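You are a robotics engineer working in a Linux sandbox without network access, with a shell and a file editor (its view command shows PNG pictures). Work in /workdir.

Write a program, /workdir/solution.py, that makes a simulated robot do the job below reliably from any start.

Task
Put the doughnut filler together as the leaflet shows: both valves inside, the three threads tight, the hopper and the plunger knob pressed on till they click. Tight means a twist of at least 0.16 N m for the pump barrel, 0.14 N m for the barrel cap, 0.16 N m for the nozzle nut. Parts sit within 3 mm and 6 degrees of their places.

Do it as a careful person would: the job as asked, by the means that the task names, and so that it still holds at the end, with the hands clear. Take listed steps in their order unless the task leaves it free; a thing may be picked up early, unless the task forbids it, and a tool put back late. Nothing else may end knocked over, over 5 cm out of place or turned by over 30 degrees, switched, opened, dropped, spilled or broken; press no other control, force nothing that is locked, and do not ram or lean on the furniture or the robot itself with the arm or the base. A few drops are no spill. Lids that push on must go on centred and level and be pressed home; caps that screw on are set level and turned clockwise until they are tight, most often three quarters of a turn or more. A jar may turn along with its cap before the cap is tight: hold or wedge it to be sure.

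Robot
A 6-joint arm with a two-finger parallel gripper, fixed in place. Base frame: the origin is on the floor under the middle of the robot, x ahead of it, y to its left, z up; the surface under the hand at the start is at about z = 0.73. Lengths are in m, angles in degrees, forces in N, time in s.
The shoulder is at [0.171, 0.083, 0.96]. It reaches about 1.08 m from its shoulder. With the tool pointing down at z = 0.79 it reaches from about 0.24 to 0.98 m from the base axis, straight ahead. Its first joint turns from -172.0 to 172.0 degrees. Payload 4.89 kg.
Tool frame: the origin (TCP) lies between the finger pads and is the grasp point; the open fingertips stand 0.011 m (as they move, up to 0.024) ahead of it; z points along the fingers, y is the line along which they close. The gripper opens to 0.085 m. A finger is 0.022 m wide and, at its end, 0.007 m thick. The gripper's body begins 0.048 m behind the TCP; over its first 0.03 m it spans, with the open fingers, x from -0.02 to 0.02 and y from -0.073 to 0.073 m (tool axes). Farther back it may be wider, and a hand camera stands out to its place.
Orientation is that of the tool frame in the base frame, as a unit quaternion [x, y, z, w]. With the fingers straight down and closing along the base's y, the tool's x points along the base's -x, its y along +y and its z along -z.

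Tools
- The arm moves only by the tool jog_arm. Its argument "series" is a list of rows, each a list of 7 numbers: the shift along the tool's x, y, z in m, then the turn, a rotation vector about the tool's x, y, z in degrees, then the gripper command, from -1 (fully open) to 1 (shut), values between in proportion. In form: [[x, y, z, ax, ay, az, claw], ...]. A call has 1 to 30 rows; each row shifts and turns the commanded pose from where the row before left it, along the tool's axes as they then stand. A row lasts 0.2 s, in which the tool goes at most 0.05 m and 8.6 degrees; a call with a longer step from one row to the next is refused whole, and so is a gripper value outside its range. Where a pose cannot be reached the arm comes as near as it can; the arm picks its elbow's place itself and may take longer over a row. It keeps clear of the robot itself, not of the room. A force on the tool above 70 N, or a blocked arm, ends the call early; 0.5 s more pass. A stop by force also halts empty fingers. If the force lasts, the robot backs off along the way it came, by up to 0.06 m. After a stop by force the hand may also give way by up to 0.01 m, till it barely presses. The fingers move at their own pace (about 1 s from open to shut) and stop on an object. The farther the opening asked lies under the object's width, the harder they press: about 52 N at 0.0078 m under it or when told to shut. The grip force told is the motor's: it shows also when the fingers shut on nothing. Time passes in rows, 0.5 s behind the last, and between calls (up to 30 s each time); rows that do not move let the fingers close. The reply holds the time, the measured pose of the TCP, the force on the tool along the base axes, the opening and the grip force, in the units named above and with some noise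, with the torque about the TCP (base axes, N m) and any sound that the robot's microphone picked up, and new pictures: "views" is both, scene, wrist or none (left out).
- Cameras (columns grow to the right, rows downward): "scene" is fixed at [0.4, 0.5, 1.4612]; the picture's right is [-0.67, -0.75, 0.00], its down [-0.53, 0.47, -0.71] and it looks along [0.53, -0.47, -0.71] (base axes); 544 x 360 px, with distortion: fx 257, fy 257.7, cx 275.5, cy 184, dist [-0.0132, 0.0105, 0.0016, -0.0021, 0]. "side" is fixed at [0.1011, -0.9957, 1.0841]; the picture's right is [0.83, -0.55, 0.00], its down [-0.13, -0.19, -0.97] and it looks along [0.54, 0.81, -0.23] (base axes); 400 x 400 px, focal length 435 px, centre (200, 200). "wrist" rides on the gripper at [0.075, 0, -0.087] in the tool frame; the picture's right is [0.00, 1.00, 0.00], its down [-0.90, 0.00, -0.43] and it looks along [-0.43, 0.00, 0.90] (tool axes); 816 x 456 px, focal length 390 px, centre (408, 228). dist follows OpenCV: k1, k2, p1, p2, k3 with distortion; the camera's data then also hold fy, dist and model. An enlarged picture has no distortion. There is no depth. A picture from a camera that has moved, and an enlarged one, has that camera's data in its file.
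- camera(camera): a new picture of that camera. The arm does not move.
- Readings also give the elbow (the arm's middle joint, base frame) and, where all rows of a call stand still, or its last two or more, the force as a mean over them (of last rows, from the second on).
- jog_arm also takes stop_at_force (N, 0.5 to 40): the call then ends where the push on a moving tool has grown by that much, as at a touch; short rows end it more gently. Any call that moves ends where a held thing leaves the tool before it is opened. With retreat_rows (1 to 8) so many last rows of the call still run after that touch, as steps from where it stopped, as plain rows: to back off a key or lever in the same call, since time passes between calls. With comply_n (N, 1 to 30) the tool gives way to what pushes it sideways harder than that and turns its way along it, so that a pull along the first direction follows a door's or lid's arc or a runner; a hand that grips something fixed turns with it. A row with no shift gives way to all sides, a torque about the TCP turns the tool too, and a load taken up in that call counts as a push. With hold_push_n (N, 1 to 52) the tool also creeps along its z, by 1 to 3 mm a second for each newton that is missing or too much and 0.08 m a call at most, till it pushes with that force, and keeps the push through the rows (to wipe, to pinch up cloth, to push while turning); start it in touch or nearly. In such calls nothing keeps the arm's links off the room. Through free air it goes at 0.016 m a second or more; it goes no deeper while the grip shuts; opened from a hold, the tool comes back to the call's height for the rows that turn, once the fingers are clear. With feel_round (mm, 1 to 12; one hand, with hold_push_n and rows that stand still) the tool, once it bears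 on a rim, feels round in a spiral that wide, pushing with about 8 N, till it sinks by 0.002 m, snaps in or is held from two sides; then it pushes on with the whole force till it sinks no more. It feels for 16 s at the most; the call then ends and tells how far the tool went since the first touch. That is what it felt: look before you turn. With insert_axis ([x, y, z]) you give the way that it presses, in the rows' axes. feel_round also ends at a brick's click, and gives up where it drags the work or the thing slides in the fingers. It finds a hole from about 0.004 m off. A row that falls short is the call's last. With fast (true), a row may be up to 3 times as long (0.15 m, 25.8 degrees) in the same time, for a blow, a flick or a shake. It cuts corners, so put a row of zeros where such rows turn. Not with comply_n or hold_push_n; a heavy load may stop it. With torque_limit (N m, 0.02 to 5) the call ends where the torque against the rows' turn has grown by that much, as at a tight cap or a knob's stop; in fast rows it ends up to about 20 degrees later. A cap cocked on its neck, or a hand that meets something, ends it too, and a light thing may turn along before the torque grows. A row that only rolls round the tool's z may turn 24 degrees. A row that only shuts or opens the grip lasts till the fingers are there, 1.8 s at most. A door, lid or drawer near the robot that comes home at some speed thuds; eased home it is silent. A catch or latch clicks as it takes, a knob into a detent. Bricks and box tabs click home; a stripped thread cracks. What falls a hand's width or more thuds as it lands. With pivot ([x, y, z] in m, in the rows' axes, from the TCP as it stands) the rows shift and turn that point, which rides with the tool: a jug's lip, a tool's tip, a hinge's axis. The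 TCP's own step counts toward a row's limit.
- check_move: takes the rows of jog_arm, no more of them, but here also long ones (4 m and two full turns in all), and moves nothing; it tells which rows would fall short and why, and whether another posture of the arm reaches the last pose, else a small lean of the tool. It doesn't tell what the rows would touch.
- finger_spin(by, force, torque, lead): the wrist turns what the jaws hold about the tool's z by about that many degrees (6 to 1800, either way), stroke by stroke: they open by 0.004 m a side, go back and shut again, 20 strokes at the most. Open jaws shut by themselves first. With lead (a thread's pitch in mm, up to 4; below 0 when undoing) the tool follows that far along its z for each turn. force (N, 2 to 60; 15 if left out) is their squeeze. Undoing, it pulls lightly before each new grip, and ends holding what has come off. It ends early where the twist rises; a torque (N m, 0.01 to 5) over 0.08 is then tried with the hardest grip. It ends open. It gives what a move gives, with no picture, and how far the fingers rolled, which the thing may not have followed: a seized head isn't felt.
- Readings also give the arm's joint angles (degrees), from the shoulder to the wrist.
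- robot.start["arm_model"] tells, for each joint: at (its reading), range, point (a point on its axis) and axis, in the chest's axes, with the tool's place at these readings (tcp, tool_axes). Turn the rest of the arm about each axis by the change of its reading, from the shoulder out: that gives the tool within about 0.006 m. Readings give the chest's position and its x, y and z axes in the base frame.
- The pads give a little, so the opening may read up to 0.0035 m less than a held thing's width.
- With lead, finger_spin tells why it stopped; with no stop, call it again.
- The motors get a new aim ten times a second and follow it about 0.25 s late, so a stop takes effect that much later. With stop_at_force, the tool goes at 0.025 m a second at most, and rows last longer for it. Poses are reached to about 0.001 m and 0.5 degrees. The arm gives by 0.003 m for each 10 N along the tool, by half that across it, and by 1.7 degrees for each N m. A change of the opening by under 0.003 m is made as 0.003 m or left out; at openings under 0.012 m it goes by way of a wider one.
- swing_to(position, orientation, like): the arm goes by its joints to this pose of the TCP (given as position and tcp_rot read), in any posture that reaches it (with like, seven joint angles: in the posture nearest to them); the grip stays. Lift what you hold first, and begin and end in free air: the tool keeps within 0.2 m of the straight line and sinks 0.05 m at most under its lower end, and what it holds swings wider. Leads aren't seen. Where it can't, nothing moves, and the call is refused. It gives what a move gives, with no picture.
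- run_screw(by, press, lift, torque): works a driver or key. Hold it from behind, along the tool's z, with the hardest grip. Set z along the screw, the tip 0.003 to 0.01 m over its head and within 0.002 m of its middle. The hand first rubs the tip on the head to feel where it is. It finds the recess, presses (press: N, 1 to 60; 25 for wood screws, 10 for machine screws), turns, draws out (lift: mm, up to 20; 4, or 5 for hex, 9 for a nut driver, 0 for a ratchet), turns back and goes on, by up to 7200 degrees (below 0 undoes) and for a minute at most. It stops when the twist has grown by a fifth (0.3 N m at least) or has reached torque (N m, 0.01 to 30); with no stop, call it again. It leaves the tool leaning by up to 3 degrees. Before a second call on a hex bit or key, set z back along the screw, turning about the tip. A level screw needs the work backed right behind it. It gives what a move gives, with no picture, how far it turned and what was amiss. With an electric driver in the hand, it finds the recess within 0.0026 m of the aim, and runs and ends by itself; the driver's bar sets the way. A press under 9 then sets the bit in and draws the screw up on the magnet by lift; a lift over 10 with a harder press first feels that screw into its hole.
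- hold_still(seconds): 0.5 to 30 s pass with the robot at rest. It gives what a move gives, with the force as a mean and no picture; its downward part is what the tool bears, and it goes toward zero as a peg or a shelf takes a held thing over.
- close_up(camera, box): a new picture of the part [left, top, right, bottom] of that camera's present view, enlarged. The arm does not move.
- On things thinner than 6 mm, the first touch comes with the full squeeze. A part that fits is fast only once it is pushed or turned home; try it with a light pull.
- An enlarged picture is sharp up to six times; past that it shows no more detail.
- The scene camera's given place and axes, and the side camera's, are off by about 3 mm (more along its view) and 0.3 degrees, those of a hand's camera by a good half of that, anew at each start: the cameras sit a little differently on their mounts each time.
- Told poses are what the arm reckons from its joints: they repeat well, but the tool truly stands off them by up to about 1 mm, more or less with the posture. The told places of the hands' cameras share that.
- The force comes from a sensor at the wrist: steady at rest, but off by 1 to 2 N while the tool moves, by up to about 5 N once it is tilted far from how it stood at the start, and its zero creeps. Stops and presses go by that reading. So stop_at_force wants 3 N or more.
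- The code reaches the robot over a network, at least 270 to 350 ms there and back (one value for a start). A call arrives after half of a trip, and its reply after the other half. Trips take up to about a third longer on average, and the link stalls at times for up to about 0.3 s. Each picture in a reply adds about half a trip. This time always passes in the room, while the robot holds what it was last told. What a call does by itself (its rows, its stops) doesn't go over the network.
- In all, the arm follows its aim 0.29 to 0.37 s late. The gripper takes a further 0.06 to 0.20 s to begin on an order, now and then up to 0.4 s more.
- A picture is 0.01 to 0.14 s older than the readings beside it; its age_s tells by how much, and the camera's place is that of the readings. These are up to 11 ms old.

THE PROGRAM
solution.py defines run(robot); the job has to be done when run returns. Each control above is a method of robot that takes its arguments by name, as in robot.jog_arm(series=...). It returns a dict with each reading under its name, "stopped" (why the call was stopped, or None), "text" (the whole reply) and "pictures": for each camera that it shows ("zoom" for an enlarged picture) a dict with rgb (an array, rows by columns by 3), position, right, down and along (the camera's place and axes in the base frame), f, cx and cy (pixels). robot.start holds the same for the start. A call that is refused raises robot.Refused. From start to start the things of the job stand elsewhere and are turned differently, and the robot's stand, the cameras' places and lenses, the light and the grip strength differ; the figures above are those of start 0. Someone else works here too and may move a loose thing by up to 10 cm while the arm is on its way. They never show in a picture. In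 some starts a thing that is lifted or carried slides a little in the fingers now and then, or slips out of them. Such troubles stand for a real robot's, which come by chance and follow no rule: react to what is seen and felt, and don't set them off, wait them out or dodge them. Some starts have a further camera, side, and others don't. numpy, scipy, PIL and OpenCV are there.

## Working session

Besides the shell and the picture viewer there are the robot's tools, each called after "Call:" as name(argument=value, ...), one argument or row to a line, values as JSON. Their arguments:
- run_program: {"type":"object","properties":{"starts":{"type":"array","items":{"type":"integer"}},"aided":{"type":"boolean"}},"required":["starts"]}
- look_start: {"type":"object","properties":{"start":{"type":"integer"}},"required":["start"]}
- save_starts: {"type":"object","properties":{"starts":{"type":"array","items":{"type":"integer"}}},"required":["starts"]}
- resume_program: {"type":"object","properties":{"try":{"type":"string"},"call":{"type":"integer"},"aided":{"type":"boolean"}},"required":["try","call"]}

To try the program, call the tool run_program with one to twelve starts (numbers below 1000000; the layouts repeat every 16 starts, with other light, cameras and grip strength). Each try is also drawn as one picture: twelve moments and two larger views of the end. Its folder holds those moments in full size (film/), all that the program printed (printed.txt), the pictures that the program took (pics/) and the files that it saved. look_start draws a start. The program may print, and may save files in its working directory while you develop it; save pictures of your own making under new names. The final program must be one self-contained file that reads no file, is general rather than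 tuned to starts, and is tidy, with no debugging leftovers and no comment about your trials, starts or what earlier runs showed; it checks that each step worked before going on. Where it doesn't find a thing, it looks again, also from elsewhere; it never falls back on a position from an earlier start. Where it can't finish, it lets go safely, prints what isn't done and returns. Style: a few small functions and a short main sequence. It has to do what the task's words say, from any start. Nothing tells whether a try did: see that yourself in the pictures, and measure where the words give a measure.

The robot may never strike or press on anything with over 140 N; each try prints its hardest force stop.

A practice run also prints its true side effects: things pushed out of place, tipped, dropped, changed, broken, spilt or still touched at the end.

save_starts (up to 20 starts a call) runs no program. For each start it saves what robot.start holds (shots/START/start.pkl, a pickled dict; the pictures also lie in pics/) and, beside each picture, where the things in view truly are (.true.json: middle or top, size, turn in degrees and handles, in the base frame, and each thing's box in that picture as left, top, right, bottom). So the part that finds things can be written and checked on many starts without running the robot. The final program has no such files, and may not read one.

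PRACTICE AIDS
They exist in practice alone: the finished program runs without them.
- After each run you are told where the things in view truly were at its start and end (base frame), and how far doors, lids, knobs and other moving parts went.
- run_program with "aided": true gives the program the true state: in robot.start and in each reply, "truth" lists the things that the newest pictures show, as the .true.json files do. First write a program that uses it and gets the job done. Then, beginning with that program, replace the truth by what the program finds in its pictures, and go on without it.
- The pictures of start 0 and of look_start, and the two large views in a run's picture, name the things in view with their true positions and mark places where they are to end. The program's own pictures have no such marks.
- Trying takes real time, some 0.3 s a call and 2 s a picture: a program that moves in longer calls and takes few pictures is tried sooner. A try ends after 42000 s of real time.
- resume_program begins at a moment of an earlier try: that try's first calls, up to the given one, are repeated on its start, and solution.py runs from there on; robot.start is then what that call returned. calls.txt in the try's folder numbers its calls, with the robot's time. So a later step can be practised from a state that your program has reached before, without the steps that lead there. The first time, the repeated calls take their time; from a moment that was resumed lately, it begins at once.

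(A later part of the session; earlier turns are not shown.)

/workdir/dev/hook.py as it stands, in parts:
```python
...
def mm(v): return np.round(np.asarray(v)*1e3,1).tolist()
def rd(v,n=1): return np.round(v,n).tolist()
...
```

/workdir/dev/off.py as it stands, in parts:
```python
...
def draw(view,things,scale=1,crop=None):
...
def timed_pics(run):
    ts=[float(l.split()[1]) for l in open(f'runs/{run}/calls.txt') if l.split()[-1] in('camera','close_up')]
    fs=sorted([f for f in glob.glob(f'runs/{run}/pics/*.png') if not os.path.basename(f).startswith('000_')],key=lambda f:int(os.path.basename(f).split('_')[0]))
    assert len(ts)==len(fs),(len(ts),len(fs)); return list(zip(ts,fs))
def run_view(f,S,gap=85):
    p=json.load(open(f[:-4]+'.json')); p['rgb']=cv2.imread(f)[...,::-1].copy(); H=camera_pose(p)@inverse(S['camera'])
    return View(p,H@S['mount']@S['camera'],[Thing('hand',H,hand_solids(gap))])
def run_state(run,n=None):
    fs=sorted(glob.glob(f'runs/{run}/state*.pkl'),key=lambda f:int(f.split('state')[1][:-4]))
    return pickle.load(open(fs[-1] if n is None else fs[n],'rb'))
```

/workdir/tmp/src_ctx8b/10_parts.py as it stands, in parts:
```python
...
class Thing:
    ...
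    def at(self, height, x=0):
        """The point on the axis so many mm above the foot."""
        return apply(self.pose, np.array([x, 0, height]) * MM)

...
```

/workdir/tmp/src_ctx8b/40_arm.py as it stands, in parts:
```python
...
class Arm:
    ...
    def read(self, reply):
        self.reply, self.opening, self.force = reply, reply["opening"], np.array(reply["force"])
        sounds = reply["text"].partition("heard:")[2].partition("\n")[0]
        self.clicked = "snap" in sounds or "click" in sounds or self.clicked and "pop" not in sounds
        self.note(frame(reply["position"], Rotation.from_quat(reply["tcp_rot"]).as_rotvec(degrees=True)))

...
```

```bash
cd /workdir; cat src/57_hands*
```

```text
# ---------------------------------------------------------------- taking, carrying and fitting parts

# The fingers' middle line crosses the part's axis at height, or passes it at side, and ends inset beyond (mm).
Grip = namedtuple("Grip", "height width leans side inset", defaults=((0, 10, 20), 0, 7))
GRIPS = {"valve": Grip(30, 12), "nozzle": Grip(54, 7.6), "nut": Grip(13, 41.8, (-30,)), "barrel": Grip(64, 38),
         "piston": Grip(104, 9.8), "cap": Grip(11, 48), "spring": Grip(22, 17.2), "knob": Grip(24, 39.4),
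         "hopper": Grip(127, 5, (20, 35, 45), 44.5, 12), "lid": Grip(28, 25.2)}
LYING_GRIPS = {**GRIPS, "nozzle": Grip(15, 24.4), "barrel": Grip(52, 38, inset=10), "piston": Grip(55, 9.8),
               "spring": Grip(17, 17.2), "hopper": Grip(20, 42, inset=10)}
SWEEP, PITCH, TWIST = 120, 2 * MM, 0.25


def grips_along(kind):
    """Grips at each height where the part's girth is the same under the whole pad."""
    skin = SOLIDS[kind][0].skin(0.002) / MM
    girth = lambda height, reach: 2 * skin[np.abs(skin[:, 2] - height) < reach, 0].max()
    return [Grip(h, girth(h, 13)) for h in np.arange(1, skin[:, 2].max(), 6) if girth(h, 13) < min(girth(h, 7) + 2, 70)]


def ways_to_take(part, cramped):
    """Grips and their leans, and whether the part can be fitted when held like that."""
    usual, hopper = GRIPS[part.kind], part.kind == "hopper"
    if part.upright or hopper:
        yield from ((usual, lean, True) for lean in usual.leans)
    if part.upright and not hopper:
        yield from ((usual, lean, False) for lean in ((40, 55, 0, -20, 20) if cramped else (40, 55)))
    if not part.upright:
        leans = (75, -75, 90, -90, 110, -110, 130) + (() if hopper else (40, 50, -55, -65))
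        yield from ((LYING_GRIPS[part.kind], lean, False) for lean in leans)
        yield from ((grip, lean, False) for grip in grips_along(part.kind) for lean in (90, -90) if cramped)


def grips(part, cramped):
    """For each way to take a part: a cost, the tool's pose, the part's width, and whether it can be fitted."""
    floor = max(BENCH, part.skin(0.004)[:, 2].min())
    for grip, lean, ready in ways_to_take(part, cramped):
        tip = fingertip(grip.width * MM)
        corners = Box((-11, 11), (-grip.width / 2 - 17, grip.width / 2 + 17), (tip / MM, tip / MM)).corners
        standing = abs(part.axis[2]) > 0.97
        spins, rolls = (range(0, 360, 10), [0]) if standing else ([bearing(-lean * part.pose[2, :2])], (0, -15, 15))
        for spin, roll, side in product(spins, rolls, {grip.side, -grip.side}):
            offset = frame((0, side * MM, grip.inset * MM - tip))
            tool = part.pose @ tool_at(UP * grip.height * MM, spin + roll, lean) @ offset
            cost = min(abs(lean), 60) / 25 + (2 + angle_between(tool[:3, 2], -UP) / 20) * (abs(lean) > 70)
            lift = max(0, floor + 3 * MM - apply(tool, corners)[:, 2].min())
            if not roll or lift < grip.inset * MM / 2:
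                yield cost + 2 * bool(roll or part.upright and not ready), raised(tool, lift), grip.width * MM, ready


def hover(part, tool):
    """Where the tool waits before it takes the part."""
    return tool @ frame(-UP * max(part.top + 0.035 - tool[2, 3], 0.04) / max(-tool[2, 2], 0.75))


def rated_grips(part, terrain, sweep=0, cramped=False):
    """Costs and grips, with the fingers' opening beforehand; where it is cramped, they barely open."""
    for (cost, tool, width, ready), play in product(grips(part, cramped), (0.02, 0.007) if cramped else [0.02]):
        poses = [hover(part, tool), *swept(tool, part.at(0), sweep)]
        yield cost + terrain.cost(poses, width + play) + 2 * (play < 0.02), (tool, width, width + play, ready)


def hardship(part, terrain, sweep=0, cramped=False):
    return min(cost for cost, _ in rated_grips(part, terrain, sweep, cramped))


def nudges(part, terrain):
    """Ways to push or roll a part into the open with shut fingertips: a cost, their pose, their shift and its."""
    skin, middle = part.skin(0.002), part.middle
    floor, top = skin[:, 2].min(), skin[skin[:, 2] > skin[:, 2].max() - 0.5 * MM].mean(0)
    room = cv2.distanceTransform(np.uint8(BENCH + terrain.heights < floor + 4 * MM), cv2.DIST_L2, 3)
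    for heading in bearing(part.axis) + np.arange(0, 360, 15):
        way = frame(turn=UP * heading)[:3, 0]
        behind = middle - way * (np.max((middle - skin) @ way) + 0.013) + UP * (floor + 0.006 - middle[2])
        rolls = abs(way @ part.axis) < 0.1 and abs(part.axis[2]) < 0.5
        for spot, stroke, shift in [(behind, 0.034, 0.03)] + [(top, 0.018, 0.01)] * int(rolls):
            path = np.array([room[cells_of(skin + way * shift * share)] for share in (0.5, 1)])
            for turn in (0, 90, 180, 270):
                touch = tool_at(spot + UP * fingertip(0), heading + turn)
                cost = terrain.cost([touch, frame(way * stroke) @ touch], 0) / 4 + bool(turn % 180)
                yield cost + 30 * np.mean(path == 0) - np.percentile(path[1], 10), (touch, way * stroke, way * shift)


def rests(part, spot, terrain):
    """Costs and ways for a part to rest at a spot: best upright, else another way round and easy to take again."""
    for tilt, yaw in product(rest_tilts(part.kind), range(0, 360, 20)):
        pose, steeper = (frame(spot - UP * BENCH, UP * yaw) @ resting(part.kind, t) for t in (tilt, tilt + 3))
        unchanged = angle_between(part.axis, pose[:3, 2]) < 30
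        cost = tilt and tilt / 5 + 2 * hardship(Thing(part.kind, steeper), terrain) + 5 * unchanged
        yield from ((cost, pose @ frame(turn=UP * spin)) for spin in (0, 180))


def swept(pose, point, sweep):
    return [about(point, -UP * turn) @ pose for turn in range(0, sweep + 1, 20)]


class Fitter(Bench):
    def grasp(self, part, sweep=0):
        """Closes the fingers on a part, with room to turn it by sweep; tells whether it can be fitted like that."""
        arm, terrain = self.arm, self.terrain(part, *self.on_axis(part.at(0)))
        cramped = hardship(part, terrain, sweep) > GRAZING
        tool, width, opening, ready = cheapest(rated_grips(part, terrain, sweep, cramped), f"take the {part.kind}")
        arm.fingers(0.085)
        before, view = part.pose, self.view_from(hover(part, tool), part.middle, part.size + 0.09)
        if settle(part, [view], self.others(part), (4, 2.5, 1.5, 0.8, 0.4, 0.3)) < SEEN:
            raise Trouble(f"the {part.kind} is not where it was")
        tool = part.pose @ inverse(before) @ tool
        arm.fingers(opening)
        arm.aim(hover(part, tool) @ frame(UP * 0.01))
        self.zero = arm.load(part.at(0))
        if arm.move(tool, step=0.005, stop_at_force=5):
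            raise Trouble(f"the fingers met something on the way to the {part.kind}")
        arm.fingers(0)
        if not arm.gripping or abs(arm.opening - width) > 3.5 * MM:
            raise Trouble(f"the fingers missed the {part.kind}")
        arm.hold(part)
        self.fit_held(arm.look(part.middle, part.size + 0.07), pinned=part.kind != "hopper")
        return ready

    def fit_held(self, view, pinned):
        """Fits the held part; pinned, it has only shifted sideways."""
        arm, part = self.arm, self.arm.held
        axes = frame(arm.pose[:3, 3], (0, 0, bearing(arm.pose[:3, 1]) - 90)) @ frame(-UP * 0.01)
        play = (1, 1, 0.02, 0.02, 0.02, 0.02) if pinned else (2, 1, 3, 1, 5, 1)
        reaches = (1.5, 0.8, 0.4, 0.3) if pinned else (5, 3, 1.5, 0.8, 0.4, 0.3)
        score = fit(part, [view], self.others(part), axes, play, reaches)
        arm.hold(part)
        return score

    def check_held(self, view):
        """Makes sure that the part is still in the fingers, and notes how it has slid."""
        arm, part, before = self.arm, self.arm.held, self.arm.held.pose
        if not arm.gripping:
            raise Trouble(f"the {part.kind} slipped out")
        slid = self.fit_held(view, pinned=True) < SURE or distance(part.at(0), before[:3, 3]) > 0.5 * MM
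        if slid or part.kind == "hopper":
            part.pose = before
            if self.fit_held(view, pinned=False) < SEEN:
                raise Trouble(f"the {part.kind} has shifted in the fingers")

    def look_over(self, part):
        if self.confirm(part, self.others(part)) < SEEN:
            raise Trouble(f"the {part.kind} is not where it was")

    def nudge(self, part):
        """Moves a part that lies too close to something a little way off with the shut fingertips."""
        arm = self.arm
        touch, stroke, shift = cheapest(nudges(part, self.terrain(part)), f"reach the {part.kind}")
        arm.fingers(0)
        self.travel(raised(touch, part.top + 0.05 - touch[2, 3]))
        arm.aim(raised(touch, part.top + 0.03 - touch[2, 3]))
        above, self.zero = arm.pose, arm.load(part.middle)
        if arm.move(raised(touch, -0.003), step=0.001, stop_at_force=3):
            arm.relax(self.zero, 4)
        arm.move(frame(stroke) @ arm.pose, step=0.002, stop_at_force=8)
        arm.move(raised(arm.pose, above[2, 3] + 0.02 - arm.pose[2, 3]), step=0.01)
        part.pose = frame(shift) @ part.pose

    def take_up(self, part):
        if hardship(part, self.terrain(part), cramped=abs(part.axis[2]) > 0.3) > GRAZING:
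            with suppress(Trouble):
                self.nudge(part)
            self.look_over(part)
        ready = self.grasp(part)
        self.arm.move(raised(self.arm.pose, 0.03), step=0.01)
        self.check_held(self.arm.look(part.middle, part.size + 0.07))
        return ready

    def fetch(self, part):
        """Takes up a part so that it can be fitted; one that lies is first turned round or stood up."""
        for attempt in range(4):
            if attempt or not part.upright:
                self.look_over(part)
            if self.take_up(part):
                return
            self.set_down()
        raise Trouble(f"the {part.kind} cannot be stood up")

    def hemmed_in(self, part):
        """Whether the finished pump would leave the hand no room to take the part."""
        terrain = Terrain([*self.others(part), Thing("pump", self.base.pose)], self.clutter)
        return hardship(part, terrain) > 7

    def in_the_way(self, part):
        """The loose part, if there is one, that keeps the hand from even touching this one."""
        def blocked(*without):
            terrain = self.terrain(part, *without)
            out_of_reach = all(cost == np.inf for cost, _ in nudges(part, terrain))
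            return out_of_reach and hardship(part, terrain, cramped=True) > GRAZING

        loose = [thing for thing in self.others(part, *self.mounted) if thing.kind in GRIPS]
        return blocked() and next((thing for thing in loose if not blocked(thing)), None)

    def bring(self, seats, depth, sweep=0):
        """Brings the held part over the seat that suits the hand best, of (cost, pose) pairs that are depth deep."""
        arm, part, terrain = self.arm, self.arm.held, self.terrain(*self.on_axis(seats[0][1][:3, 3]))

        def poses(seat):
            tool = arm.holding(seat)
            return [raised(tool, depth + 0.02), *swept(raised(tool, 0.004), seat[:3, 3], sweep)]

        rated = ((cost + terrain.cost(poses(seat), arm.opening + 0.014), seat) for cost, seat in seats)
        seat = cheapest(rated, f"set the {part.kind} down")
        self.travel(poses(seat)[0], 0.018)
        view = arm.look((part.middle + seat[:3, 3] + UP * depth) / 2, part.size + 0.09)
        self.check_held(view)
        return seat, view

    def lower(self, seat, depth, force):
        """Lowers the held part toward the seat till it bears."""
        arm, above = self.arm, raised(self.arm.holding(seat), depth + 0.004)
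        self.zero = arm.load(seat[:3, 3])
        if not arm.move(above, step=0.003, stop_at_force=force):
            arm.aim(above)
            self.zero = arm.load(seat[:3, 3])
            arm.move(raised(arm.pose, -depth - 0.012), step=0.002, stop_at_force=force)

    def set_down(self):
        part, terrain = self.arm.held, self.terrain()
        seats = [(cost + far, pose) for far, spot in self.free_spots(part) for cost, pose in rests(part, spot, terrain)]
        seat = self.bring(seats, 0.004)[0]
        self.lower(seat, 0.004, 5)
        self.release()
        part.pose = seat

    def release(self):
        """Takes the load off, lets go and draws the fingers back."""
        arm, part = self.arm, self.arm.held
        arm.relax(self.zero)
        arm.fingers(arm.opening + 0.014)
        arm.held = None
        depth = part.top - arm.pose[2, 3] + 0.045
        arm.move(arm.pose @ frame(-UP * np.clip(depth, 0.03, 0.07)), step=0.015)

    def let_go(self):
        """Leaves whatever is in the fingers standing on the bench, and gets the hand clear."""
        arm = self.arm
        arm.stay(6)
        if arm.held and arm.gripping:
            with suppress(Trouble):
                return self.set_down()
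        arm.fingers(arm.opening + 0.02)
        arm.held = None
        arm.move(arm.pose @ frame(-UP * 0.05), step=0.015)

    def on_axis(self, point):
        return [thing for thing in self.mounted if distance(thing.at(0)[:2], point[:2]) < 0.01]

    def gap(self, part, step):
        """How far the part is above its seat, in mm."""
        return (part.at(0) - self.base.at(step.seat, step.x))[2] / MM

    def insert(self, step):
        """Lowers the held part on to its place."""
        arm, part, depth = self.arm, self.arm.held, (step.entry - step.seat) * MM
        place = lambda height: self.base.at(height, step.x)
        for _ in range(2):
            seats = [(0, frame(place(step.seat), UP * yaw)) for yaw in range(0, 360, 10)]
            seat, view = self.bring(seats, depth, step.sweep)
            if not self.follow_base([view], place(step.entry), (0.6, 0.6, 0.6, 0.02, 0.02, 0.3), (1.5, 0.8, 0.4)):
                raise Trouble("the base is not where it was")
            entry = place(step.entry)
            mate = max(self.on_axis(entry), key=lambda thing: thing.top, default=None)
            if mate and mate.kind != "valve":
                fit(mate, [view], self.others(mate), frame(entry), (1, 1, 0.02, 0.1, 0.1, 0.02))
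                entry = mate.at((entry - mate.at(0))[2] / MM)
            self.lower(frame(entry - UP * depth, turn_of(seat)), depth, step.force)
            for _ in range(3):
                if self.gap(part, step) <= step.slack:
                    return
                arm.push(step.force + 4, feel_round=3)
            if self.gap(part, step) <= step.slack:
                return
            arm.move(raised(arm.pose, entry[2] + 0.012 - part.at(0)[2]), step=0.01)
        raise Trouble(f"the {part.kind} does not go in")

    def rest(self, part, step):
        self.release()
        return True

    def press(self, part, step):
        """Presses the part down, harder and harder, until it is home and sinks no more."""
        if not self.arm.held:
            self.grasp(part)
        self.arm.push(12)
        for force in (20, 28, 36):
            before = self.gap(part, step)
            self.arm.push(force)
            if before - 0.6 < self.gap(part, step) < 0.8:
                break
        return self.rest(part, step)

    def press_till_click(self):
        for force in range(12, 53, 8):
            if not self.arm.clicked:
                self.arm.push(force)

    def snap(self, part, step):
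        if not self.arm.held:
            self.grasp(part)
        self.press_till_click()
        self.release()
        return self.arm.clicked

    def snap_by_rim(self, part, step):
        """Lets go of the hopper, dips the half-open fingers into it and presses on its rim with their knuckles."""
        arm, terrain, rim = self.arm, self.terrain(part), self.base.at(step.seat + 131, step.x)
        if arm.held:
            self.release()
        arm.fingers(0.04)
        dips = [tool_at(rim - UP * 0.02, yaw) for yaw in range(0, 360, 10)]
        above = raised(cheapest(((terrain.cost([dip], 0.04), dip) for dip in dips), "press the hopper"), 0.055)
        self.travel(above)
        arm.aim(above)
        arm.move(raised(above, -0.07), step=0.003, stop_at_force=5)
        self.press_till_click()
        arm.aim(raised(above, 0.01))
        return arm.clicked

    def cover(self, part, step):
        """Presses the lid on, and the hopper home again if that has come loose meanwhile."""
        if not self.arm.held:
            self.grasp(part)
        self.press_till_click()
        return self.press(part, step) and self.arm.clicked

    def screw(self, part, step):
        """Turns the part clockwise, stroke by stroke; tells whether it got tight."""
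        if not self.arm.held:
            self.grasp(part, step.sweep)
        arm, axis, start, tight = self.arm, part.at(0), self.arm.pose, False
        for _ in range(12):
            for _ in range(SWEEP // 30):
                arm.relax(self.zero, 4)
                if stopped := arm.turn(axis, 30, 3, PITCH, torque_limit=0.2):
                    break
            if tight := stopped and self.tighten(axis):
                break
            start = raised(start, np.clip(arm.pose[2, 3] - start[2, 3], -PITCH * SWEEP / 360, 0))
            self.regrip(axis, start)
        self.release()
        return tight

    def regrip(self, axis, pose=None):
        """Opens the fingers, turns the hand back to the pose if one is given, and grips again without strain."""
        arm, part = self.arm, self.arm.held
        arm.fingers(arm.opening + 0.012)
        arm.held = None
        if pose is not None:
            arm.turn(axis, turn_of(arm.pose @ inverse(pose))[2], 8)
            arm.aim(pose)
        self.zero = arm.load(axis, 3)
        arm.fingers(0)
        if not arm.gripping:
            raise Trouble(f"the fingers lost the {part.kind}")
        arm.hold(part)

    def tighten(self, axis):
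        """Turns on in small steps, pressing so that the base stays put; tells whether the twist got high enough."""
        self.regrip(axis)
        self.arm.relax(self.zero, 10)
        for _ in range(25):
            self.arm.turn(axis, 0.7, 1)
            if (self.arm.load(axis, 2) - self.zero)[5] > TWIST:
                return True
        return False

    def check(self, part, step):
        """Looks at the step's place from two sides; tells whether the part stands there, home or not."""
        seat = lambda gap: Thing(part.kind, self.base.pose @ frame(np.array([step.x, 0, step.seat + gap]) * MM))
        near = distance(part.at(0)[:2], seat(0).at(0)[:2]) < 0.03
        views = self.inspect(seat(0))
        if not self.follow_base(views, seat(0).middle, (4, 4, 0.02, 0.02, 0.02, 3), (5, 3, 1.5, 0.8, 0.4)):
            self.find_again(self.base)
            views = self.inspect(seat(0))
        guesses = [seat(gap) for gap in np.arange(0, step.slack + 2, 5)]
        play, reaches = (1, 1, 3, 1.5, 1.5, 0.02), (2, 1.2, 0.8, 0.4, 0.3)
        scores = [fit(guess, views, self.others(part), frame(guess.middle), play, reaches) for guess in guesses]
        best = guesses[np.argmax(scores)]
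        centred = distance(best.at(0)[:2], seat(0).at(0)[:2]) < 3 * MM
        there = near and centred and max(scores) > SURE and has_colour(best, views, self.tint)
        if there:
            part.pose = best.pose
        return there
```

```bash
cd /workdir; cat dev/hook.py dev/dbg.py dev/k1.py; cat dev/off.py; grep -h "STOCK" runs/03[67]_*/log.txt runs/040_*/log.txt | cut -c1-200
```

```text
# ================= dev helpers
import pickle,time
NAMES={'base':'filler base','nozzle':'filling nozzle','nut':'nozzle nut','barrel':'pump barrel','cap':'barrel cap','spring':'return spring','knob':'plunger knob','lid':'hopper lid','holder':'piston holder','board':'draining board'}
KINDS={NAMES.get(k,k):k for k in SOLIDS}
def middle_of(t):
    s=apply(inverse(t.pose),t.skin(0.01)); return apply(t.pose,(s.min(0)+s.max(0))/2)
def from_truth(x):
    k=KINDS[x['name']]; t=Thing(k,frame(turn=(0,0,x['yaw']))@frame(turn=(0,x['tilt'],0)))
    t.pose=frame(np.array(x['centre'])-middle_of(t))@t.pose
    return t
SHOT=[0]
def shot(view,things,tag):
    im=view.rgb[...,::-1].copy()
    for t in things:
        P,_=visible_edges(view,t,[o for o in things if o is not t])
        for u in view.pixels(P): cv2.circle(im,(int(u[0]*16),int(u[1]*16)),14,(255,0,255),-1,cv2.LINE_AA,4)
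    SHOT[0]+=1; cv2.imwrite(f'o{SHOT[0]:03d}_{tag}.jpg',im,[1,92])
def mm(v): return np.round(np.asarray(v)*1e3,1).tolist()
def rd(v,n=1): return np.round(v,n).tolist()
def extra(arm):
    skip=('time','position','tcp_rot','force','ft_torque','opening','finger_force','joint angles','elbow','chest','joints allow')
    return ' | '.join(l for l in arm.reply['text'].split('\n') if l and not l.startswith(skip))[:400].replace('the force on the tool changed by as much as was asked; the commanded pose now lies on the row\'s line, as far along as the tool got','F')
def state(arm,tag):
    print(tag,'z',mm(arm.pose[2,3]-BENCH),'F',rd(arm.force),'T',rd(arm.reply['ft_torque'],3),'w',mm(arm.opening),arm.reply['finger_force'],extra(arm))


# ================= dev logging (not part of the final program)
import sys
LOG=open('log.txt','w') if __name__!='__main__' else None
def log(*a):
    print(*a,file=LOG,flush=True)
def after(cls,name,f):
    g=getattr(cls,name)
    def w(self,*a,**k):
        try: r=g(self,*a,**k)
        except Trouble as e:
            if not getattr(e,'seen',0): log('  !!',name,e)
            e.seen=1; raise
        f(self,r,*a,**k); return r
    setattr(cls,name,w)
def st(arm): return f"t{arm.reply['time']:.0f} z{mm(arm.pose[2,3]-BENCH)} F{rd(arm.force)} w{mm(arm.opening)}/{arm.reply['finger_force']:.0f}"
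_fit=fit; QUIET=[0]; VIEWS=[]; KEEP=()
def fit(thing,views,others,axes,play,reaches=(1.5,0.8,0.4,0.3)):
    p0,a0=thing.at(0),thing.axis; sc=_fit(thing,views,others,axes,play,reaches)
    if not QUIET[0]:
        f=sys._getframe(1)
        while f.f_code.co_name in('settle','follow_base','fit_held','<lambda>','<listcomp>','w'): f=f.f_back
        who=f.f_code.co_name
        if thing.kind!='base' or sc<0.4 or distance(p0,thing.at(0))>0.001: shot(views[0],[thing],thing.kind+'_'+who)
        log(f'   fit#{SHOT[0]}',thing.kind,who,rd(sc,2),'moved',mm(thing.at(0)-p0),rd(angle_between(a0,thing.axis)),'tilt',rd(angle_between(UP,thing.axis)),'z',mm(thing.at(0)[2]-BENCH))
        if thing.kind in KEEP: VIEWS.append((thing.kind,who,thing.pose,[(v.rgb,v.lens,v.pose,v.hand[0].pose) for v in views])); pickle.dump(VIEWS,open('views.pkl','wb'))
    return sc
_find=Survey.find
def find(self,kind,known,fallen=False):
    QUIET[0]=1; r=_find(self,kind,known,fallen); QUIET[0]=0
    log('  find',kind,rd(r[0],2),r[1] and (mm(r[1].middle),rd(angle_between(UP,r[1].axis),0)),len(self.views)); return r
Survey.find=find
_saw=settle_any_way
def settle_any_way(thing,views,others):
    QUIET[0]=1; p0=thing.middle; sc=_saw(thing,views,others); QUIET[0]=0; shot(views[0],[thing],thing.kind+'_confirm')
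    log(f'   fit#{SHOT[0]}',thing.kind,'confirm',rd(sc,2),'at',mm(thing.middle),'moved',mm(distance(p0,thing.middle)),'tilt',rd(angle_between(UP,thing.axis)),'colour',has_colour(thing,views,FITTER[0].tint)); return sc
def rdlog(s,r,reply):
    e=extra(s)
    if reply.get('stopped') or any(w in reply['text'] for w in('sound','click','thud','crack','hear','short','felt','sank')): log('    ~',st(s),e.replace('mean force','mf')[:300])
after(Arm,'read',rdlog)
after(Fitter,'grasp',lambda s,r,p,*a:log(' grasp',p.kind,st(s.arm),'inhand',mm(s.arm.in_hand[:3,3]),'lean',rd(angle_between(-UP,s.arm.pose[:3,2]),0)))
after(Fitter,'lower',lambda s,r,seat,*a:log(' lower gap',mm((s.arm.held.at(0)-seat[:3,3])[2]),'off',mm((s.arm.held.at(0)-seat[:3,3])[:2]),'tilt',rd(angle_between(UP,seat[:3,2]),0),st(s.arm)))
after(Fitter,'check',lambda s,r,p,step:log('CHECK',p.kind,r,rd(s.gap(p,step)),'tilt',rd(angle_between(UP,p.axis)),st(s.arm)))
after(Fitter,'tighten',lambda s,r,*a:log(' tighten',r))
after(Arm,'push',lambda s,r,f,**k:log(' push',f,'feel' if k else '',st(s),'foot',s.held and mm(s.held.at(0)[2]-BENCH),'' if s.reply['stopped'] else extra(s)[:200]))
after(Bench,'take_stock',lambda s,r,k:(log('STOCK mount',mm(apply(s.arm.mount,UP*0.04)-UP*0.04),rd(turn_of(s.arm.mount),2)),keep_state(s)))
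after(Fitter,'nudge',lambda s,r,p:log(' dragged',p.kind,mm(p.middle),st(s.arm)))
for n in('insert','regrip','fetch','find_again','let_go'): after(Fitter,n,lambda *a:None)
def turnlog(s,r,point,deg,rate,*a,**k):
    if deg>0:
        L=np.r_[s.force,s.reply['ft_torque']+np.cross(s.pose[:3,3]-point,s.force)]-FITTER[0].zero
        log(f'    turn {deg:.1f} yaw {bearing(s.pose[:3,1]):.1f} z{mm(s.pose[2,3]-BENCH)} F{rd(L[:3])} T{rd(L[3:],2)}')
after(Arm,'turn',turnlog)
FITTER=[]; after(Bench,'__init__',lambda s,r,robot:FITTER.append(s))
def keep_state(f):
    n=len(f.mounted); log(f'STATE {n} time',f.arm.reply['time'])
    pickle.dump(dict(things=[(t.kind,t.pose) for t in f.things],mounted=[f.things.index(t) for t in f.mounted],clutter=f.clutter,tint=f.tint,surface=f.surface,mount=f.arm.mount,camera=f.arm.camera),open(f'state{n}.pkl','wb'))
def load_state(f,S):
    f.things=[Thing(*t) for t in S['things']]; f.base=f.things[0]; f.mounted=[f.things[i] for i in S['mounted']]
    f.clutter,f.tint,f.surface,f.arm.mount,f.arm.camera=S['clutter'],S['tint'],S['surface'],S['mount'],S['camera']
_mount=mount
def mount(f,step):
    _mount(f,step); keep_state(f)
KEEP=()
import sys,glob,json,os
exec(''.join(open(f).read() for f in sorted(glob.glob('/workdir/src/[0-5]*.py')))+open('/workdir/dev/hook.py').read())
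CAMERA = frame((0.075, 0, -0.0874), (-20.0, -20.0, 88.38))
def pic_view(f,gap=85):
    p=json.load(open(f[:-4]+'.json')); p['rgb']=cv2.imread(f)[...,::-1].copy(); C=camera_pose(p)
    return View(p,C,[Thing('hand',C@inverse(CAMERA),hand_solids(gap))])
def draw(view,things,scale=1,crop=None):
    im=cv2.resize(view.rgb[...,::-1],None,fx=scale,fy=scale,interpolation=cv2.INTER_CUBIC)
    for t in things:
        P,_=visible_edges(view,t,[o for o in things if o is not t])
        for u in (view.pixels(P)+0.5)*scale-0.5: cv2.circle(im,(int(u[0]*16),int(u[1]*16)),12,(255,0,255),-1,cv2.LINE_AA,4)
    if crop is not None:
        c=np.int32(view.pixels(crop[0])*scale); h=crop[1]
        im=cv2.copyMakeBorder(im,h,h,h,h,0)[max(c[1],0):c[1]+2*h,max(c[0],0):c[0]+2*h]
    return im
sys.path.insert(0,'/workdir/dev'); from montage import montage
def timed_pics(run):
    ts=[float(l.split()[1]) for l in open(f'runs/{run}/calls.txt') if l.split()[-1] in('camera','close_up')]
    fs=sorted([f for f in glob.glob(f'runs/{run}/pics/*.png') if not os.path.basename(f).startswith('000_')],key=lambda f:int(os.path.basename(f).split('_')[0]))
    assert len(ts)==len(fs),(len(ts),len(fs)); return list(zip(ts,fs))
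def run_view(f,S,gap=85):
    p=json.load(open(f[:-4]+'.json')); p['rgb']=cv2.imread(f)[...,::-1].copy(); H=camera_pose(p)@inverse(S['camera'])
    return View(p,H@S['mount']@S['camera'],[Thing('hand',H,hand_solids(gap))])
def run_state(run,n=None):
    fs=sorted(glob.glob(f'runs/{run}/state*.pkl'),key=lambda f:int(f.split('state')[1][:-4]))
    return pickle.load(open(fs[-1] if n is None else fs[n],'rb'))
STOCK mount [-2.3, -1.8, 2.8] [0.12, -0.12, -0.01]
STOCK mount [1.9, 0.8, -1.9] [-0.06, 0.27, -0.01]
STOCK mount [-0.1, 2.4, -2.2] [0.04, 0.08, -0.07]
STOCK mount [0.6, 0.1, -3.4] [0.07, 0.04, -0.02]
STOCK mount [-1.7, -0.9, 2.8] [-0.08, 0.04, -0.01]
STOCK mount [0.6, 0.6, -0.3] [-0.03, 0.14, -0.01]
STOCK mount [-0.0, -0.0, 0.4] [-0.07, 0.18, 0.07]
STOCK mount [-1.0, 1.9, -1.4] [-0.04, 0.12, -0.04]
STOCK mount [1.5, 0.4, 0.6] [-0.16, -0.16, 0.03]
STOCK mount [0.0, -1.1, 0.6] [-0.38, 0.14, 0.01]
STOCK mount [-0.3, 1.6, -1.5] [0.09, 0.07, -0.06]
STOCK mount [1.2, -0.3, -1.7] [-0.3, 0.15, 0.03]
STOCK mount [-1.0, -0.8, 0.5] [0.2, -0.11, -0.02]
STOCK mount [-1.3, -0.0, 3.6] [0.41, -0.15, -0.01]
STOCK mount [0.4, -1.5, 0.8] [-0.18, 0.22, 0.01]
STOCK mount [0.9, -0.5, -2.3] [0.36, -0.11, 0.01]
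STOCK mount [-2.0, -1.4, 1.7] [-0.02, 0.37, 0.0]
STOCK mount [-1.6, -1.0, -1.1] [0.27, 0.39, 0.04]
STOCK mount [-2.4, 1.0, 3.2] [0.13, 0.14, 0.01]
STOCK mount [0.3, -1.7, -0.2] [0.08, -0.01, 0.01]
STOCK mount [0.1, -1.8, 0.3] [-0.15, -0.08, -0.0]
STOCK mount [-0.0, 0.4, 2.1] [-0.05, -0.37, -0.04]
STOCK mount [-1.5, -1.4, -1.3] [-0.07, -0.39, 0.0]
STOCK mount [-2.0, -1.4, -0.9] [-0.0, -0.27, -0.01]
```

```bash
cd /workdir; head -80 runs/040_start161/log.txt | cut -c1-200; ls runs/040_start161 | head -30; ls runs/040_start161/pics | head -60; df -h . | tail -1
```

```text
  find base 0.49 ([592.4, -116.0, 735.0], 0.0) 18
  find leaflet 0.53 ([839.3, -235.6, 863.1], 29.0) 18
  find board 0.56 ([616.4, 57.6, 739.0], 0.0) 18
  find hopper 0.43 ([677.0, 148.7, 775.4], 90.0) 18
  find lid 0.58 ([394.2, 130.9, 747.0], 0.0) 18
  find barrel 0.42 ([492.4, -274.0, 748.8], 91.0) 18
  find holder 0.51 ([600.3, -505.0, 741.0], 0.0) 18
  find cap 0.59 ([569.4, -367.4, 738.0], 0.0) 18
  find knob 0.44 ([628.6, -585.4, 744.5], 0.0) 18
  find nut 0.62 ([502.7, -478.4, 738.0], 0.0) 18
  find piston 0.46 ([600.0, -505.3, 791.5], 0.0) 18
  find nozzle 0.47 ([480.1, -390.6, 772.0], 0.0) 18
  find spring 0.58 ([382.2, -193.9, 745.0], 0.0) 18
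  find valve 0.47 ([558.5, -228.3, 748.0], 0.0) 18
  find valve 0.36 ([619.3, 262.5, 748.0], 0.0) 18
STOCK mount [-1.6, -1.0, -1.1] [0.27, 0.39, 0.04]
STATE 0 time 136.7
   fit#1 valve grasp 0.74 moved [2.6, -0.9, 0.0] 0.0 tilt 0.0 z 0.0
   fit#2 valve grasp 0.43 moved [0.5, -0.3, 0.0] 0.0 tilt 0.0 z -0.2
 grasp valve t190 z47.7 F[0.0, 0.4, 0.0] w12.0/49 inhand [-0.9, -0.0, 47.9] lean 0.0
   fit#3 valve check_held 0.41 moved [-0.0, 0.1, -0.0] 0.0 tilt 0.0 z 29.6
   fit#4 valve check_held 0.46 moved [0.7, 0.6, 0.0] 0.0 tilt 0.1 z 81.1
   fit#5 valve check_held 0.7 moved [-0.0, 1.2, 1.8] 1.3 tilt 1.3 z 82.9
   fit#5 base insert 0.7 moved [0.3, 0.3, 0.8] 0.0 tilt 0.0 z 0.7
    ~ t212 z91.9 F[-0.2, 0.0, 1.2] w12.0/50 stopped in row 13: F
 lower gap 4.9 off [0.9, -0.4] tilt 0.0 t212 z91.9 F[-0.2, 0.0, 1.2] w12.0/50
 push 12  t216 z90.0 F[-0.6, -0.4, 11.6] w12.0/49 foot 44.0 mean force: [-0.65, -0.47, 10.5]
 push 20  t219 z88.8 F[-1.6, 0.1, 17.9] w12.0/50 foot 42.8 mean force: [-1.79, 0.13, 18.43]
 push 28  t222 z88.7 F[-4.0, 1.6, 28.4] w12.0/50 foot 42.7 mean force: [-3.46, 1.29, 27.36]
 push 36  t226 z88.5 F[-5.7, 2.5, 35.8] w12.0/50 foot 42.5 mean force: [-5.61, 2.39, 35.13]
   fit#6 base check 0.42 moved [-0.7, -0.8, 0.0] 0.0 tilt 0.0 z 0.0
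   fit#7 valve check 0.51 moved [-0.9, 1.4, 2.5] 0.1 tilt 0.1 z 43.5
   fit#8 valve check 0.51 moved [1.2, -0.5, 1.5] 1.3 tilt 1.3 z 47.4
CHECK valve True 2.5 tilt 0.1 t251 z128.7 F[-0.5, -0.3, -0.4] w85.3/0
STATE 1 time 251.2
   fit#9 valve grasp 0.7 moved [3.9, -0.5, 0.0] 0.0 tilt 0.0 z -0.0
   fit#10 valve grasp 0.39 moved [0.6, 0.0, 0.0] 0.0 tilt 0.1 z 0.1
 grasp valve t275 z47.4 F[-0.5, 0.4, 0.0] w12.0/50 inhand [0.1, 0.0, 47.3] lean 0.0
   fit#11 valve check_held 0.44 moved [0.2, -0.3, -0.0] 0.0 tilt 0.1 z 29.6
   fit#12 valve check_held 0.45 moved [0.1, -0.0, -0.0] 0.0 tilt 0.1 z 75.2
   fit#13 base insert 0.76 moved [0.3, 0.5, 1.1] 0.0 tilt 0.0 z 1.1
    ~ t298 z96.2 F[-0.5, -0.6, 0.3] w12.0/50 stopped in row 8: F
 lower gap 7.9 off [0.1, 0.7] tilt 0.0 t298 z96.2 F[-0.5, -0.6, 0.3] w12.0/50
    ~ t312 z90.1 F[0.4, -1.4, -0.4] w12.0/50 mf: [-1.03, -1.12, 7.42] | the tool went since the first touch: [0.0023, -0.0011, -0.0063] | stopped in row 12: it sank and bears again, or is held from tw
 push 10 feel t312 z90.1 F[0.4, -1.4, -0.4] w12.0/50 foot 42.8 
 push 12  t315 z89.9 F[-3.1, 0.7, 11.1] w12.0/49 foot 42.6 mean force: [-3.36, 0.5, 11.27]
 push 20  t318 z88.4 F[-4.1, -0.3, 20.1] w12.0/50 foot 41.1 mean force: [-4.03, -0.16, 18.96]
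 push 28  t322 z88.2 F[-8.4, -1.4, 29.4] w12.0/50 foot 40.9 mean force: [-7.18, -0.23, 27.36]
   fit#14 base check 0.46 moved [-1.3, -0.8, 0.0] 0.0 tilt 0.0 z 0.0
   fit#15 valve check 0.48 moved [0.0, 0.4, 0.9] 1.4 tilt 1.4 z 42.0
   fit#16 valve check 0.49 moved [0.3, 0.0, 0.4] 1.3 tilt 1.3 z 46.4
CHECK valve True 5.4 tilt 1.3 t348 z126.9 F[-0.5, -0.8, 0.0] w85.3/0
   fit#17 valve grasp 0.76 moved [0.3, -0.0, -0.0] 2.0 tilt 0.7 z 46.4
   fit#18 valve grasp 0.61 moved [0.2, 0.3, -0.0] 0.0 tilt 0.7 z 46.6
 grasp valve t371 z94.1 F[-2.8, -1.9, 0.6] w12.0/50 inhand [-0.7, 1.5, 47.5] lean 1.0
 push 12  t375 z93.9 F[-5.7, -1.0, 11.6] w12.0/50 foot 46.4 mean force: [-5.81, -0.9, 11.37]
 push 20  t378 z93.9 F[-8.0, 0.0, 20.9] w12.0/50 foot 46.4 mean force: [-7.94, -0.07, 19.45]
 push 28  t382 z93.8 F[-10.2, 0.8, 27.4] w12.0/50 foot 46.3 mean force: [-9.91, 0.66, 27.06]
 push 36  t385 z93.6 F[-9.8, -0.6, 35.7] w12.0/50 foot 46.1 mean force: [-10.12, -0.18, 35.05]
   fit#18 base check 0.48 moved [-0.0, -0.0, 0.0] 0.0 tilt 0.0 z 0.0
   fit#19 valve check 0.49 moved [0.0, 0.3, 1.0] 1.8 tilt 1.8 z 42.0
   fit#20 valve check 0.48 moved [0.4, 0.2, 0.6] 1.4 tilt 1.4 z 46.6
CHECK valve True 1.0 tilt 1.8 t411 z127.3 F[-1.2, -0.5, -0.3] w85.3/0
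STATE 2 time 410.8
   fit#21 nozzle grasp 0.73 moved [1.5, -0.8, 0.0] 0.0 tilt 0.0 z -0.0
   fit#22 nozzle grasp 0.44 moved [0.4, 0.3, -0.0] 0.0 tilt 0.0 z -0.2
 grasp nozzle t436 z70.9 F[-0.9, -0.4, 0.4] w7.5/50 inhand [-0.4, 0.7, 71.1] lean 0.0
   fit#23 nozzle check_held 0.59 moved [1.0, -0.5, 0.0] 0.0 tilt 0.0 z 29.8
   fit#24 nozzle check_held 0.67 moved [0.4, 1.1, 4.1] 0.8 tilt 0.7 z 33.8
   fit#25 nozzle check_held 0.67 moved [0.0, 0.0, 0.0] 0.0 tilt 0.3 z 98.5
   fit#26 base insert 0.67 moved [1.0, 0.5, 0.6] 0.0 tilt 0.0 z 0.6
    ~ t461 z125.9 F[-0.6, -0.1, 0.4] w7.5/50 stopped in row 16: F
 lower gap 3.8 off [0.7, -0.5] tilt 0.0 t461 z125.9 F[-0.6, -0.1, 0.4] w7.5/50
 push 10 feel t478 z125.6 F[-4.7, -3.0, 8.5] w7.5/50 foot 58.5 mean force: [-1.25, -0.02, 7.35] | the tool went since the first touch: [-0.0001, 0.0018, -0.0002]
 push 10 feel t496 z125.3 F[2.5, -0.7, 6.0] w7.5/49 foot 58.2 mean force: [-1.69, -1.45, 7.45] | the tool went since the first touch: [-0.0017, -0.0009, -0.0005]
 push 10 feel t513 z124.8 F[-2.7, 6.0, 7.6] w7.5/49 foot 57.8 mean force: [-1.02, 0.12, 7.44] | the tool went since the first touch: [0.0014, -0.0017, -0.0005]
   fit#27 nozzle check_held 0.68 moved [0.5, -0.0, 0.0] 0.0 tilt 0.3 z 97.5
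   fit#28 nozzle check_held 0.68 moved [0.3, 0.1, 0.9] 0.5 tilt 0.2 z 98.5
   fit#28 base insert 0.76 moved [0.1, 0.3, 0.6] 0.0 tilt 0.0 z 0.6
    ~ t532 z125.1 F[-0.6, 0.0, -0.2] w7.5/50 stopped in row 16: F
calls.txt
film
film.png
log.txt
o001_valve_grasp.jpg
o002_valve_grasp.jpg
o003_valve_check_held.jpg
o004_valve_check_held.jpg
o005_valve_check_held.jpg
o006_base_check.jpg
o007_valve_check.jpg
o008_valve_check.jpg
o009_valve_grasp.jpg
o010_valve_grasp.jpg
o011_valve_check_held.jpg
o012_valve_check_held.jpg
o013_base_insert.jpg
o014_base_check.jpg
o015_valve_check.jpg
o016_valve_check.jpg
o017_valve_grasp.jpg
o018_valve_grasp.jpg
o019_valve_check.jpg
o020_valve_check.jpg
o021_nozzle_grasp.jpg
o022_nozzle_grasp.jpg
o023_nozzle_check_held.jpg
o024_nozzle_check_held.jpg
o025_nozzle_check_held.jpg
o026_base_insert.jpg
000_scene.json
000_scene.png
000_side.json
000_side.png
000_wrist.json
000_wrist.png
004_wrist.json
004_wrist.png
008_wrist.json
008_wrist.png
012_wrist.json
012_wrist.png
016_wrist.json
016_wrist.png
020_wrist.json
020_wrist.png
024_wrist.json
024_wrist.png
027_wrist.json
027_wrist.png
031_wrist.json
031_wrist.png
035_wrist.json
035_wrist.png
039_wrist.json
039_wrist.png
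042_wrist.json
042_wrist.png
047_wrist.json
047_wrist.png
051_wrist.json
051_wrist.png
054_wrist.json
054_wrist.png
058_wrist.json
058_wrist.png
062_wrist.json
062_wrist.png
065_wrist.json
065_wrist.png
069_wrist.json
069_wrist.png
078_wrist.json
078_wrist.png
082_wrist.json
082_wrist.png
086_wrist.json
086_wrist.png
091_zoom.json
091_zoom.png
1024_zoom.json
1024_zoom.png
1027_zoom.json
1027_zoom.png
102_zoom.json
102_zoom.png
1032_zoom.json
1032_zoom.png
1041_zoom.json
1041_zoom.png
/dev/vda        252G  8.4G   73G  11% /
```

```bash
cd /workdir; cat > dev/t_cal.py <<'EOF'
exec(open('/workdir/dev/off.py').read())
run=sys.argv[1]
S=run_state(run,0)
tp=timed_pics(run)
wr=[f for t,f in tp if f.endswith('wrist.png') and t<140]
print(len(wr),wr[-3:])
views=[run_view(f,S) for f in wr[-3:]]
base=Thing(*S['things'][0])
ims=[draw(v,[base],2) for v in views]
cv2.imwrite('/workdir/tmp/cal.png',np.vstack(ims)[::1])
for v in views: print(mm(v.eye-base.at(40)), rd(v.pose[:3,2],2))
EOF
python dev/t_cal.py 040_start161; cat runs/040_start161/printed.txt | head -30; ls runs/040_start161/*.txt runs/040_start161/*.json 2>/dev/null
```

```text
21 ['runs/040_start161/pics/078_wrist.png', 'runs/040_start161/pics/082_wrist.png', 'runs/040_start161/pics/086_wrist.png']
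[39.8, 31.8, 220.4] [-0.35, -0.24, -0.91]
[-56.4, 21.7, 218.3] [0.38, -0.18, -0.91]
[-0.3, -52.0, 218.1] [-0.04, 0.43, -0.9]
solution.py:135: RuntimeWarning: divide by zero encountered in divide
  enters, leaves = np.sort([(self.low - points) / (eye - points), (self.high - points) / (eye - points)], 0)
nozzle: the nozzle does not go in
Stopped: the nut could not be fitted. Not done: nut, barrel, piston, cap, spring, knob, hopper, lid
runs/040_start161/calls.txt
runs/040_start161/log.txt
runs/040_start161/printed.txt
```

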